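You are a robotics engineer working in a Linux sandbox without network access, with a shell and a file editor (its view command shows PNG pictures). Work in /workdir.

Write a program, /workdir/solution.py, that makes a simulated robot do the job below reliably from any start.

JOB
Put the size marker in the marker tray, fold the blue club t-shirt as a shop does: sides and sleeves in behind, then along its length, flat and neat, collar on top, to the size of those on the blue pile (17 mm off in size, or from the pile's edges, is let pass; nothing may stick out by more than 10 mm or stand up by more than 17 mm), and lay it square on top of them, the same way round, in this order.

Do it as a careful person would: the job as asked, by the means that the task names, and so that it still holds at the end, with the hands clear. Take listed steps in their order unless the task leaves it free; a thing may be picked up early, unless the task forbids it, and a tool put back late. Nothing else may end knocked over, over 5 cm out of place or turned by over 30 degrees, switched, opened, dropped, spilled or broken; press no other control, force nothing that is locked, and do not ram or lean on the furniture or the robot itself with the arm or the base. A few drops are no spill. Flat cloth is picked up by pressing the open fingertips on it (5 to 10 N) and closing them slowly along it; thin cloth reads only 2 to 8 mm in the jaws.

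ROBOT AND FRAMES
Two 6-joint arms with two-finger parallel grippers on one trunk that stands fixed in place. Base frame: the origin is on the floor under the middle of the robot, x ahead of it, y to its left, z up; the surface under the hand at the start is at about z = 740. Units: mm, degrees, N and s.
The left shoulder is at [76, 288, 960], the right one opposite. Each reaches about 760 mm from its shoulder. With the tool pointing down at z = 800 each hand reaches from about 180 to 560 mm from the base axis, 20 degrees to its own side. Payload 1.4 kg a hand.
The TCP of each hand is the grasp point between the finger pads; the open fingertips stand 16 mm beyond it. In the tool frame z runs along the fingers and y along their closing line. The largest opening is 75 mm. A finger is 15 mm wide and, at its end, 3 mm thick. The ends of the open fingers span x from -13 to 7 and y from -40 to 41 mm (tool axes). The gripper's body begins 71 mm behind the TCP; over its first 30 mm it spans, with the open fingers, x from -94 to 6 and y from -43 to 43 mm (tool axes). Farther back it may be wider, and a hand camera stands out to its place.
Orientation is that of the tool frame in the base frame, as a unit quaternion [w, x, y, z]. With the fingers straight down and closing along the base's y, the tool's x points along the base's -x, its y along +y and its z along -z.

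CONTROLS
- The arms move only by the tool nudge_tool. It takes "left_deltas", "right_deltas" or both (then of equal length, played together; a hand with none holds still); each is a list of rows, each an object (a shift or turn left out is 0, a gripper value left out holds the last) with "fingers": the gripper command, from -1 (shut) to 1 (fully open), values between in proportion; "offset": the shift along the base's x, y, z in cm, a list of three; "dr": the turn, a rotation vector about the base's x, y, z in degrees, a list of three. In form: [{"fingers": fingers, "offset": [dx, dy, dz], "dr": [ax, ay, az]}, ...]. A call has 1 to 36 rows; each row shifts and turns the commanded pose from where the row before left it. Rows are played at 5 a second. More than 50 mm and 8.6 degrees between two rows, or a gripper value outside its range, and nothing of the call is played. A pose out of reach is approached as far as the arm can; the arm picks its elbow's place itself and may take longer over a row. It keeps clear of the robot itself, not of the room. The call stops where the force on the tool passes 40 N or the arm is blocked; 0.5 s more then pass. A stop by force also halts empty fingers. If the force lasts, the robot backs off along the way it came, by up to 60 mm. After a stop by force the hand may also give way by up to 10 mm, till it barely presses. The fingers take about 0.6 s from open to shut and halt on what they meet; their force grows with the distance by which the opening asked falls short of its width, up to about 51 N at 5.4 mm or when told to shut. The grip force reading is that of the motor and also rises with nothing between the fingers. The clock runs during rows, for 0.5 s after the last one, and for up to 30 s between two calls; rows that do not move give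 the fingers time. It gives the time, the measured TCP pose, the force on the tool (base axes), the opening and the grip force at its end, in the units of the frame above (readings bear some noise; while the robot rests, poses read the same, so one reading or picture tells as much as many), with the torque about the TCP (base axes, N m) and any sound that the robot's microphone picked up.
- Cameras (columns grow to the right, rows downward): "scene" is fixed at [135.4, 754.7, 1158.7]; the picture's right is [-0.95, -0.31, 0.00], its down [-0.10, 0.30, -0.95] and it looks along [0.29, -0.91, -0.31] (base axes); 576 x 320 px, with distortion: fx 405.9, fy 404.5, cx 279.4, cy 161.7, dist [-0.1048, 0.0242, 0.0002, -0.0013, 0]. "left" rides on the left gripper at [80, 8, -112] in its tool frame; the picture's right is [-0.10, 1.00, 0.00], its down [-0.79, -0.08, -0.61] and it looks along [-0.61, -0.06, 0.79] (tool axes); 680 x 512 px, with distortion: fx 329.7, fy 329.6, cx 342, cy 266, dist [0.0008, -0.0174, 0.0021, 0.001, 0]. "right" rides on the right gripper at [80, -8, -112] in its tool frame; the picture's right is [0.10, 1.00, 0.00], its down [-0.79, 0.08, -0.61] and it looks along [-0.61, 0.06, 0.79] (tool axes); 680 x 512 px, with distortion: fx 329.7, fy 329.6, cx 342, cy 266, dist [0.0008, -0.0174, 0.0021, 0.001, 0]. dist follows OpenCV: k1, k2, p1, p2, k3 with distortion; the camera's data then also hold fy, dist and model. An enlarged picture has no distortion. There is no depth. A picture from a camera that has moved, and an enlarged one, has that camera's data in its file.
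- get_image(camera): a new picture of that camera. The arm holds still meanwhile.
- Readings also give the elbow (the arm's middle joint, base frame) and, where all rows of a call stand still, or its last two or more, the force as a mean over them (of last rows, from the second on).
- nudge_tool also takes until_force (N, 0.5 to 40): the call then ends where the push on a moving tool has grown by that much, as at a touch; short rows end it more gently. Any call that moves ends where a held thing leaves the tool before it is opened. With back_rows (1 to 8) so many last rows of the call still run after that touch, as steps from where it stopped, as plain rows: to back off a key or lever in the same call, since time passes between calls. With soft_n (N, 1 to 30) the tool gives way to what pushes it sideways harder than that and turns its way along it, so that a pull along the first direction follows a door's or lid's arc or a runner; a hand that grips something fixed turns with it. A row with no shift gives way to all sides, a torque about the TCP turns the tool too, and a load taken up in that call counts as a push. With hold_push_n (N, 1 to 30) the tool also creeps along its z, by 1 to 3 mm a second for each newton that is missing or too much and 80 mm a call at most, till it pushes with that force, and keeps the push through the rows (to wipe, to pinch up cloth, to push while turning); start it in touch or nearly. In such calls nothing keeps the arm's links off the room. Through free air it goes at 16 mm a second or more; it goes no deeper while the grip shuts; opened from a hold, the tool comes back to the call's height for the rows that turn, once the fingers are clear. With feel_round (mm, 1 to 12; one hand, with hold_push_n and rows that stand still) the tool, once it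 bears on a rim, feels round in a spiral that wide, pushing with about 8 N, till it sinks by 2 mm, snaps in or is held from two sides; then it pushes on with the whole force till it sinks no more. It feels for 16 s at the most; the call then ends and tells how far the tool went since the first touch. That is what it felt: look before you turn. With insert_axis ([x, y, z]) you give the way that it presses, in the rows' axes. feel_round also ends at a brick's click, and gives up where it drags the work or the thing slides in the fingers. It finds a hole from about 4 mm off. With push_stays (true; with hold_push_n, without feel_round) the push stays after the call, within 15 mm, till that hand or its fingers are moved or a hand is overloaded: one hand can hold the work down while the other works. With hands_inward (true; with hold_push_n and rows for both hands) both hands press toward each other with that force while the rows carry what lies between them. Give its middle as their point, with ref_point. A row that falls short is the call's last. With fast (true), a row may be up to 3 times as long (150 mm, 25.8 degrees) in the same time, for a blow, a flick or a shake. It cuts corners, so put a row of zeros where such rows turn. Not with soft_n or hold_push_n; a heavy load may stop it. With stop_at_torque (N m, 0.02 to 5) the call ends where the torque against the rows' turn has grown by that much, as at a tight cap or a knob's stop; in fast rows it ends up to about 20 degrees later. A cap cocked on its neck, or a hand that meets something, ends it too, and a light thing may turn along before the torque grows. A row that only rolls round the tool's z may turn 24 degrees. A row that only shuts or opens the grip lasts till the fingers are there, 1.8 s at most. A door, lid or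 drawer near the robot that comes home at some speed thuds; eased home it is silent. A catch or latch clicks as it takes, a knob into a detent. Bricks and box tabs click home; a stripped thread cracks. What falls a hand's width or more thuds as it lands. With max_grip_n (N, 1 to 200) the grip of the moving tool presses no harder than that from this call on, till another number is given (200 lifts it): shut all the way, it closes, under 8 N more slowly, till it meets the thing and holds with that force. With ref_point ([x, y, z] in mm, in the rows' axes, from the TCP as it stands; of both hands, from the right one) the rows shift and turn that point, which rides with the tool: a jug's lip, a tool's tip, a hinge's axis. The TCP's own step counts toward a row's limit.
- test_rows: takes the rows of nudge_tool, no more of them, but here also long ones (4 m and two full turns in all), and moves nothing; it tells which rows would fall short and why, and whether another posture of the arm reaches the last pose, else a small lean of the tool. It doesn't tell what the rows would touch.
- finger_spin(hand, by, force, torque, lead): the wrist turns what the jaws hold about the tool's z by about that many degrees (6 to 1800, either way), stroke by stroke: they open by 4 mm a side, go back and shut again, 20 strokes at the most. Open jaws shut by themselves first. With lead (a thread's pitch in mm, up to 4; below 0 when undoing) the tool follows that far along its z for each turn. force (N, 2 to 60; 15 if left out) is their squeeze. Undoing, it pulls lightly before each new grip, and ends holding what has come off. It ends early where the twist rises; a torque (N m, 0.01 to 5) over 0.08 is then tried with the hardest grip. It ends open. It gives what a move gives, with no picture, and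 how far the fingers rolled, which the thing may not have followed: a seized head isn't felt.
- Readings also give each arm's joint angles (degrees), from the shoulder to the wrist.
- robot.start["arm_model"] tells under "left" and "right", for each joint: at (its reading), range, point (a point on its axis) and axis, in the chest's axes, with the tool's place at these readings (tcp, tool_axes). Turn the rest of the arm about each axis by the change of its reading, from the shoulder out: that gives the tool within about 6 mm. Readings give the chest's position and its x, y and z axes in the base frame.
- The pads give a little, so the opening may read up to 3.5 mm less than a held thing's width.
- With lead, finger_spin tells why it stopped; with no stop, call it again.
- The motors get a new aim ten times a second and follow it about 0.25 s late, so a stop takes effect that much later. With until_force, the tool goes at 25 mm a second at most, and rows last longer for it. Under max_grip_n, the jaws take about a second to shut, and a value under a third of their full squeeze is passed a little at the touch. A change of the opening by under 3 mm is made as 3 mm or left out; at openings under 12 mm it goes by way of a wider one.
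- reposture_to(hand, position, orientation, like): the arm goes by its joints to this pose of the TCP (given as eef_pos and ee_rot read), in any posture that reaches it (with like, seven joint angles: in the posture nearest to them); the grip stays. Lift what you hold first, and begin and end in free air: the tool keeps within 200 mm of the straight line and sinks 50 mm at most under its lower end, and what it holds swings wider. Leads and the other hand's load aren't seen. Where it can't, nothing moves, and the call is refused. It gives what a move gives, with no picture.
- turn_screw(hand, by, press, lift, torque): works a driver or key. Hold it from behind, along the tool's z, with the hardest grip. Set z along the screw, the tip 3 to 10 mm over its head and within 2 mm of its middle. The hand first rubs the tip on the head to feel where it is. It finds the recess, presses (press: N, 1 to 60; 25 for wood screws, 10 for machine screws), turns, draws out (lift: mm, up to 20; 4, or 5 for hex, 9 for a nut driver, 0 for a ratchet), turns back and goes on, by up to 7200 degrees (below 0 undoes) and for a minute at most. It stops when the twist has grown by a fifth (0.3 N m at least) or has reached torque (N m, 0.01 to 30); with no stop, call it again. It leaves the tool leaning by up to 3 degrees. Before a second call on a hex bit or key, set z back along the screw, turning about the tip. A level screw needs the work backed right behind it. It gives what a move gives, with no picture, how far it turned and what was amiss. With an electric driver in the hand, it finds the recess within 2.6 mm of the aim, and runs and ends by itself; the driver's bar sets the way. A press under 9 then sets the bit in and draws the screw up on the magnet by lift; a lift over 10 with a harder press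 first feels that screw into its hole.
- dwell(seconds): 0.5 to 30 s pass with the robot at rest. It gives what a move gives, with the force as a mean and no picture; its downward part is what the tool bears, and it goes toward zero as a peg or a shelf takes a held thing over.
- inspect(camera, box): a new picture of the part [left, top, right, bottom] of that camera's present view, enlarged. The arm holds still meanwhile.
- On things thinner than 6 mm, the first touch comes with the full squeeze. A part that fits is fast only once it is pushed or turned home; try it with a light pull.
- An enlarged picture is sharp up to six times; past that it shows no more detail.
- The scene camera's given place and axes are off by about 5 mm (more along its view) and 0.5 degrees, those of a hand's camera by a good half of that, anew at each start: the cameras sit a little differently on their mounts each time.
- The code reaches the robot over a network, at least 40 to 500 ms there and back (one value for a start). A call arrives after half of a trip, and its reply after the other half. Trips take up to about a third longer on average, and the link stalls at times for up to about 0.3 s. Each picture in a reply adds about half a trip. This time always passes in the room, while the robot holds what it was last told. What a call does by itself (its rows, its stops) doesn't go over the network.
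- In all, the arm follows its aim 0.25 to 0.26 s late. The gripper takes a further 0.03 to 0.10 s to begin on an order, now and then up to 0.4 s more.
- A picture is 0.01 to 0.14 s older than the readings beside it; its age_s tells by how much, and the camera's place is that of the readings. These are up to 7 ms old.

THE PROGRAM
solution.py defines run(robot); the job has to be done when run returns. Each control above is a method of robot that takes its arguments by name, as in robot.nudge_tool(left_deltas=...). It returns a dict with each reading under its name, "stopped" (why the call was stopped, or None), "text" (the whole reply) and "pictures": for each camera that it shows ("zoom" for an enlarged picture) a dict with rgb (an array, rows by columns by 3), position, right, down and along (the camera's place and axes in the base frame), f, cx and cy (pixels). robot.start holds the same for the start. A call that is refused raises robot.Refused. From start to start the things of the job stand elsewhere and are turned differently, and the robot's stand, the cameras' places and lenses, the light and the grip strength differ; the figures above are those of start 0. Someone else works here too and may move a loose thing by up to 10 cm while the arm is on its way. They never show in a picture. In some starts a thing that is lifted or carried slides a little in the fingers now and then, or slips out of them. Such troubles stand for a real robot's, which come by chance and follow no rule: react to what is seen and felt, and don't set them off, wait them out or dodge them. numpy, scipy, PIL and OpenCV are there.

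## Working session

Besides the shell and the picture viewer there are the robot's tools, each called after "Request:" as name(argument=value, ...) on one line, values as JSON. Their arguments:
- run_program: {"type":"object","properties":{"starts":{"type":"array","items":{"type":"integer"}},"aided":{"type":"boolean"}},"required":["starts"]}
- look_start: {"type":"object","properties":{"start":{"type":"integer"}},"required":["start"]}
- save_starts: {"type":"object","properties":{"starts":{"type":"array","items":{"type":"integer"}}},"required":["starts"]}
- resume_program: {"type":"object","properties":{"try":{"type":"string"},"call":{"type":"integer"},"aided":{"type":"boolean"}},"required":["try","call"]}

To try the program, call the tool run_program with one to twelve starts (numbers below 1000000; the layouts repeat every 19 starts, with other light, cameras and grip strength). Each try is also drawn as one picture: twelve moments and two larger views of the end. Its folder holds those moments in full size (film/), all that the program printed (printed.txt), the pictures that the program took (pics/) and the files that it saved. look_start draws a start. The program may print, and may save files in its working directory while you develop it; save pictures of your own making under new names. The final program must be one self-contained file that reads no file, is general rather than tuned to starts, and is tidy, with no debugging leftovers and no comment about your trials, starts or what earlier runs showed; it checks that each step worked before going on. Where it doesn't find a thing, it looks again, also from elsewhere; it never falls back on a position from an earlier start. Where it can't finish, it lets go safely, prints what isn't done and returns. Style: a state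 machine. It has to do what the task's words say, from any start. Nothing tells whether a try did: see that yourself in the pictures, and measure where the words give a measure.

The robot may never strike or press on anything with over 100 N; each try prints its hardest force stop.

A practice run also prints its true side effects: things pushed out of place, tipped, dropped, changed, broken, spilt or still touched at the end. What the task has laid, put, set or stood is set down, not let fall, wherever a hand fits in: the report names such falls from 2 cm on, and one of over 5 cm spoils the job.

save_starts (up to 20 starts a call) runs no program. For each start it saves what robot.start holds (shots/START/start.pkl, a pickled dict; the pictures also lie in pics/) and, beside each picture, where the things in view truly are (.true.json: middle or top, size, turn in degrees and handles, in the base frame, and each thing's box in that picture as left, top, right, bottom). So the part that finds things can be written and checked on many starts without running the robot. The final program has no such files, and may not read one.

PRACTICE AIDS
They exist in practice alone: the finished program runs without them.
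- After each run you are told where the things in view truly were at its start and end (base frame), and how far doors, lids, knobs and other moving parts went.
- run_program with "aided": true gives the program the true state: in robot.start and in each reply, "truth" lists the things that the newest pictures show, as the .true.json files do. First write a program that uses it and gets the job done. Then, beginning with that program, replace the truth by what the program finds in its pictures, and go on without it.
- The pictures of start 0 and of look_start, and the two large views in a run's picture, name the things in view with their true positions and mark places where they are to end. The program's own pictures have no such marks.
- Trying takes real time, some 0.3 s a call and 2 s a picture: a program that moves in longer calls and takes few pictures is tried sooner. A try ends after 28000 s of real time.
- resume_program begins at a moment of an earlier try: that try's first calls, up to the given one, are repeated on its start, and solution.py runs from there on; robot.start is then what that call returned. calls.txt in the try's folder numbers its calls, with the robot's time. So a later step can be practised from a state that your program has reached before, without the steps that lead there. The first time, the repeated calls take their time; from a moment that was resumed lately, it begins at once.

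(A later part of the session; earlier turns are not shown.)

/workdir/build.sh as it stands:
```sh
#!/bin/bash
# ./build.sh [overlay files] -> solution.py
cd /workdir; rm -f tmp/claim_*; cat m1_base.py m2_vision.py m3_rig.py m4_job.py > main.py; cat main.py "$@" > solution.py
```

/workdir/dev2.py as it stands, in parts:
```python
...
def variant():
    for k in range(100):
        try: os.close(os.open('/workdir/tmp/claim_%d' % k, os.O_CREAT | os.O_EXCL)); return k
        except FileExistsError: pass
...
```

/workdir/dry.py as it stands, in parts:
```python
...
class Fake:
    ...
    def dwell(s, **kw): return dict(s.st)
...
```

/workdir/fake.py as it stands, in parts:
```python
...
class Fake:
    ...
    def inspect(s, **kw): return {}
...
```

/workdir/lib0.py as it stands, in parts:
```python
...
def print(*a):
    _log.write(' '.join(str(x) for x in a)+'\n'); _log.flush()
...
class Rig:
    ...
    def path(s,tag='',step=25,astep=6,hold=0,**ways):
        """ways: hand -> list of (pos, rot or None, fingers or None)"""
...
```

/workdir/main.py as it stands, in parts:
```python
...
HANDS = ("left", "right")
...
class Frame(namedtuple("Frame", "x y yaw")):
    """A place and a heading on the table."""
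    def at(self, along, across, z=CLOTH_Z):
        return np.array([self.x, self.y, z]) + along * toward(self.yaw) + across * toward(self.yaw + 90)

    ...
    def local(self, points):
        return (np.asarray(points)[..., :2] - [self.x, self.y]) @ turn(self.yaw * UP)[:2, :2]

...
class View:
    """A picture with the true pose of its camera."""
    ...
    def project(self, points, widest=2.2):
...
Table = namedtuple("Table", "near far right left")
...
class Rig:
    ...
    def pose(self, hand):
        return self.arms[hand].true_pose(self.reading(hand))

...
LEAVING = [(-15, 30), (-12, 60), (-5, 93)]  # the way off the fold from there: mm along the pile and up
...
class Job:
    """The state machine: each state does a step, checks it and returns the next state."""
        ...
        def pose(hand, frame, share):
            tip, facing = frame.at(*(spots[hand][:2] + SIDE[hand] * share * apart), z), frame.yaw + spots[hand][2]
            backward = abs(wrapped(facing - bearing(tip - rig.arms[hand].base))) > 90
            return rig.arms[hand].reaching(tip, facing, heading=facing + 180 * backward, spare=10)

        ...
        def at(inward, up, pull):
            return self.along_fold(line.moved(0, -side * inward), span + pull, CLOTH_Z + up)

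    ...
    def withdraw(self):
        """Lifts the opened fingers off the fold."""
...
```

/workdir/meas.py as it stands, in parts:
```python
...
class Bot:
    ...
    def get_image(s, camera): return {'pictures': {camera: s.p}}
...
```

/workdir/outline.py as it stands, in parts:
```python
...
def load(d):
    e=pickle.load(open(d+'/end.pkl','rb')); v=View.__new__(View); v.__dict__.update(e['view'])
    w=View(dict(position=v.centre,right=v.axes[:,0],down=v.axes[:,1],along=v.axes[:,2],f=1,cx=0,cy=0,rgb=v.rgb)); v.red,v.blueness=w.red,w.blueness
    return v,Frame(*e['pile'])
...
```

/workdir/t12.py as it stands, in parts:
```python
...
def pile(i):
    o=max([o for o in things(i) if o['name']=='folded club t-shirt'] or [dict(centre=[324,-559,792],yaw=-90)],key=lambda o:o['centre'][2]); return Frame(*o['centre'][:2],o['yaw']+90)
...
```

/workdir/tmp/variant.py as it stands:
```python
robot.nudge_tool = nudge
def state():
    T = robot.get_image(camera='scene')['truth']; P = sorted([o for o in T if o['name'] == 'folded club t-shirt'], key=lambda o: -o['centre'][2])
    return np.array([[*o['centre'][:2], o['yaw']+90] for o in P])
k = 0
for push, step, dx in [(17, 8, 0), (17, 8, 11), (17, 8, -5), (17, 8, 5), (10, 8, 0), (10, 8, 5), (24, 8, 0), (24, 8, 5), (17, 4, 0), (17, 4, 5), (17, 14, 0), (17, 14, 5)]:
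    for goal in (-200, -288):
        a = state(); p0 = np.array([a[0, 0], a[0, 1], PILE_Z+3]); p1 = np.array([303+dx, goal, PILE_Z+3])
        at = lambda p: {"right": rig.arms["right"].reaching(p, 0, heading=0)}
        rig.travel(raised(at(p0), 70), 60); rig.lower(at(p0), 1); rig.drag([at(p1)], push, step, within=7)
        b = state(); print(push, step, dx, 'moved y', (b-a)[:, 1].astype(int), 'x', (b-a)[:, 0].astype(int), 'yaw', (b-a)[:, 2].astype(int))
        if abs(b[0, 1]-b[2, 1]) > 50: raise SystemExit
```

```bash
cd /workdir && cat > e32.py <<'E'

import pickle
def run(robot):
    S = pickle.load(open('/workdir/tmp/s249.pkl', 'rb')); J = Job(robot); rig = J.rig
    for h in HANDS: rig.arms[h].errors = S['err'][h]
    pile, rig.table = Frame(*S['pile']), Table(*S['table']); J.pile = pile
    import os
    k = 0
    while os.path.exists(f'/workdir/tmp/w{k}.png'): k += 1
    V = eval(open('/workdir/tmp/variant.py').read())[k]; LEAVING[:] = V
    J.withdraw(); print(V, 'out of reach' in rig.state['text'], [np.round(rig.pose(h).tip) for h in HANDS])
    robot.dwell(seconds=1)
    r = robot.get_image(camera='scene'); o = [o for o in r['truth'] if o['name'].startswith('blue')][0]; print(o['top_z'], np.round(pile.local(np.array(o['corners']))).tolist())
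    u = View(r['pictures']['scene']).project(np.array([pile.at(-20, 0, 820)]))[0]
    t = np.asarray(robot.inspect(camera='scene', box=[int(u[0]-60), int(u[1]-25), int(u[0]+50), int(u[1]+25)])['pictures']['zoom']['rgb'])
    cv2.imwrite(f'/workdir/tmp/w{k}.png', (255*(cv2.resize(t, (520, int(520*t.shape[0]/t.shape[1])))/255.)**.6).astype(np.uint8)[..., ::-1])
E
rm -f tmp/w?.png; echo "[[(-15, 30), (-12, 60), (-5, 93)], [(-15, 8), (-17, 32), (-12, 60), (-5, 93)], [(-18, 16), (-24, 36), (-14, 62), (-5, 93)]]" > tmp/variant.py; ./build.sh e32.py
```

```text
(no output)
```

Request:
resume_program(try="054_start249", call=148, aided=true)

```text
start 249: the program ran to its end; ended at 360 s after 4 calls; force stops 0; side effects: none; picture: runs/056_start249/film.png
truly, at the start (base frame, mm): size marker middle [253.0, -257.0, 812.0], turned -92.0 degrees; tray top [505.0, -275.0, 744.0], turned -90.0 degrees; blue club t-shirt middle [412.0, 132.0, 742.0], its own corners (two of the hem, then the upper outer ends) [[180.0, 298.0, 742.0], [181.0, -35.0, 742.0], [528.0, -120.0, 743.0], [526.0, 385.0, 743.0]], the middle of its top edge [615.0, 133.0, 742.0], 100% lying open; folded club t-shirt middle [299.0, -260.0, 792.0], turned -92.0 degrees; folded club t-shirt middle [304.0, -256.0, 771.0], turned -91.0 degrees; folded club t-shirt middle [298.0, -264.0, 750.0], turned -94.0 degrees; marker tray middle [505.0, -275.0, 748.0], turned -90.0 degrees
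truly, at the end (base frame, mm): size marker middle [508.0, -277.0, 754.0], turned 179.0 degrees; tray top [505.0, -275.0, 744.0], turned -90.0 degrees; blue club t-shirt middle [286.0, -210.0, 816.0], its own corners (two of the hem, then the upper outer ends) [[389.0, -173.0, 807.0], [369.0, -270.0, 811.0], [328.0, -154.0, 815.0], [338.0, -220.0, 807.0]], the middle of its top edge [404.0, -218.0, 804.0], 27% lying open; folded club t-shirt middle [302.0, -210.0, 792.0], turned -94.0 degrees; folded club t-shirt middle [307.0, -213.0, 771.0], turned -93.0 degrees; folded club t-shirt middle [301.0, -222.0, 750.0], turned -95.0 degrees; marker tray middle [505.0, -275.0, 748.0], turned -90.0 degrees
[(-15, 30), (-12, 60), (-5, 93)] False [array([ 207., -141.,  914.]), array([ 200., -269.,  914.])]
841.0 [[110.0, -78.0], [98.0, 89.0], [-106.0, 78.0], [-100.0, -81.0]]
```

Request:
resume_program(try="054_start249", call=148, aided=true)

```text
start 249: the program ran to its end; ended at 360 s after 4 calls; force stops 0; side effects: none; picture: runs/057_start249/film.png
truly, at the start (base frame, mm): size marker middle [253.0, -257.0, 812.0], turned -92.0 degrees; tray top [505.0, -275.0, 744.0], turned -90.0 degrees; blue club t-shirt middle [412.0, 132.0, 742.0], its own corners (two of the hem, then the upper outer ends) [[180.0, 298.0, 742.0], [181.0, -35.0, 742.0], [528.0, -120.0, 743.0], [526.0, 385.0, 743.0]], the middle of its top edge [615.0, 133.0, 742.0], 100% lying open; folded club t-shirt middle [299.0, -260.0, 792.0], turned -92.0 degrees; folded club t-shirt middle [304.0, -256.0, 771.0], turned -91.0 degrees; folded club t-shirt middle [298.0, -264.0, 750.0], turned -94.0 degrees; marker tray middle [505.0, -275.0, 748.0], turned -90.0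 degrees
truly, at the end (base frame, mm): size marker middle [508.0, -277.0, 754.0], turned 179.0 degrees; tray top [505.0, -275.0, 744.0], turned -90.0 degrees; blue club t-shirt middle [285.0, -210.0, 816.0], its own corners (two of the hem, then the upper outer ends) [[389.0, -173.0, 807.0], [368.0, -271.0, 811.0], [328.0, -154.0, 815.0], [338.0, -220.0, 807.0]], the middle of its top edge [403.0, -219.0, 804.0], 27% lying open; folded club t-shirt middle [302.0, -210.0, 792.0], turned -94.0 degrees; folded club t-shirt middle [307.0, -213.0, 771.0], turned -93.0 degrees; folded club t-shirt middle [301.0, -222.0, 750.0], turned -95.0 degrees; marker tray middle [505.0, -275.0, 748.0], turned -90.0 degrees
[(-15, 8), (-17, 32), (-12, 60), (-5, 93)] False [array([ 204., -142.,  913.]), array([ 201., -269.,  914.])]
839.0 [[108.0, -79.0], [97.0, 88.0], [-108.0, 78.0], [-104.0, -80.0]]
```

Request:
resume_program(try="054_start249", call=148, aided=true)

```text
start 249: the program ran to its end; ended at 361 s after 4 calls; force stops 0; side effects: none; picture: runs/058_start249/film.png
truly, at the start (base frame, mm): size marker middle [253.0, -257.0, 812.0], turned -92.0 degrees; tray top [505.0, -275.0, 744.0], turned -90.0 degrees; blue club t-shirt middle [412.0, 132.0, 742.0], its own corners (two of the hem, then the upper outer ends) [[180.0, 298.0, 742.0], [181.0, -35.0, 742.0], [528.0, -120.0, 743.0], [526.0, 385.0, 743.0]], the middle of its top edge [615.0, 133.0, 742.0], 100% lying open; folded club t-shirt middle [299.0, -260.0, 792.0], turned -92.0 degrees; folded club t-shirt middle [304.0, -256.0, 771.0], turned -91.0 degrees; folded club t-shirt middle [298.0, -264.0, 750.0], turned -94.0 degrees; marker tray middle [505.0, -275.0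, 748.0], turned -90.0 degrees
truly, at the end (base frame, mm): size marker middle [508.0, -277.0, 754.0], turned 179.0 degrees; tray top [505.0, -275.0, 744.0], turned -90.0 degrees; blue club t-shirt middle [285.0, -210.0, 816.0], its own corners (two of the hem, then the upper outer ends) [[389.0, -173.0, 807.0], [368.0, -271.0, 810.0], [327.0, -154.0, 816.0], [338.0, -220.0, 807.0]], the middle of its top edge [402.0, -220.0, 804.0], 27% lying open; folded club t-shirt middle [302.0, -210.0, 792.0], turned -94.0 degrees; folded club t-shirt middle [307.0, -213.0, 771.0], turned -93.0 degrees; folded club t-shirt middle [301.0, -222.0, 750.0], turned -95.0 degrees; marker tray middle [505.0, -275.0, 748.0], turned -90.0 degrees
[(-18, 16), (-24, 36), (-14, 62), (-5, 93)] False [array([ 204., -143.,  914.]), array([ 201., -269.,  912.])]
838.0 [[107.0, -80.0], [97.0, 87.0], [-108.0, 78.0], [-106.0, -80.0]]
```

```bash
cd /workdir && ./build.sh && python3 -c "
import cv2,numpy as np,glob
cv2.imwrite('tmp/a.png',np.hstack([cv2.imread(f) for f in sorted(glob.glob('tmp/w?.png'))]))"
```

```text
(no output)
```

View /workdir/tmp/a.png

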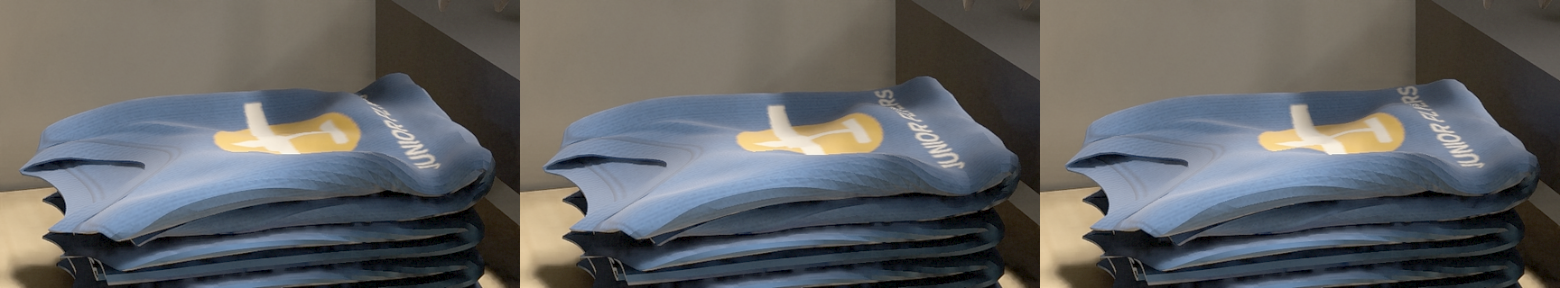

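```bash
cd /workdir && ls && wc -l m*.py solution.py && cmp solution.py keep/solution_050.py && echo same
```

```text
build.sh
cal1.py
cal2.py
cal3.py
cal4.py
cal5.py
core.py
crop.py
dev.py
dev2.py
devkit.py
dry.py
dry_patch.py
e1.py
e10.py
e11.py
e12.py
e13.py
e14.py
e15.py
e16.py
e17.py
e18.py
e19.py
e2.py
e20.py
e21.py
e22.py
e23.py
e24.py
e25.py
e26.py
e27.py
e28.py
e29.py
e3.py
e30.py
e31.py
e32.py
e4.py
e5.py
e6.py
e7.py
e8.py
e9.py
ed.py
fake.py
keep
kin.py
lib0.py
m1_base.py
m2_vision.py
m3_rig.py
m4_job.py
main.py
meas.py
mk.sh
multi.py
ops1.py
ops10.py
ops11.py
ops2.py
ops3.py
ops4.py
ops5.py
ops6.py
ops7.py
ops8.py
ops9.py
outline.py
part2.py
pics
res.py
res2.py
runs
sheet.py
shots
show.sh
sm.py
solution.py
start0
strips.py
t1.py
t10.py
t11.py
t12.py
t13.py
t14.py
t15.py
t2.py
t20.py
t21.py
t22.py
t23.py
t24.py
t25.py
t26.py
t27.py
t28.py
t29.py
t3.py
t30.py
t31.py
t32.py
t33.py
t34.py
t35.py
t36.py
t37.py
t38.py
t39.py
t4.py
t40.py
t41.py
t5.py
t6.py
t7.py
t8.py
t9.py
tips.py
tmp
v1.py
v2.py
v3.py
v4.py
v5.py
v6.py
vis.py
   227 m1_base.py
   321 m2_vision.py
   283 m3_rig.py
   453 m4_job.py
  1284 main.py
    45 meas.py
    18 multi.py
  1284 solution.py
  3915 total
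same
```

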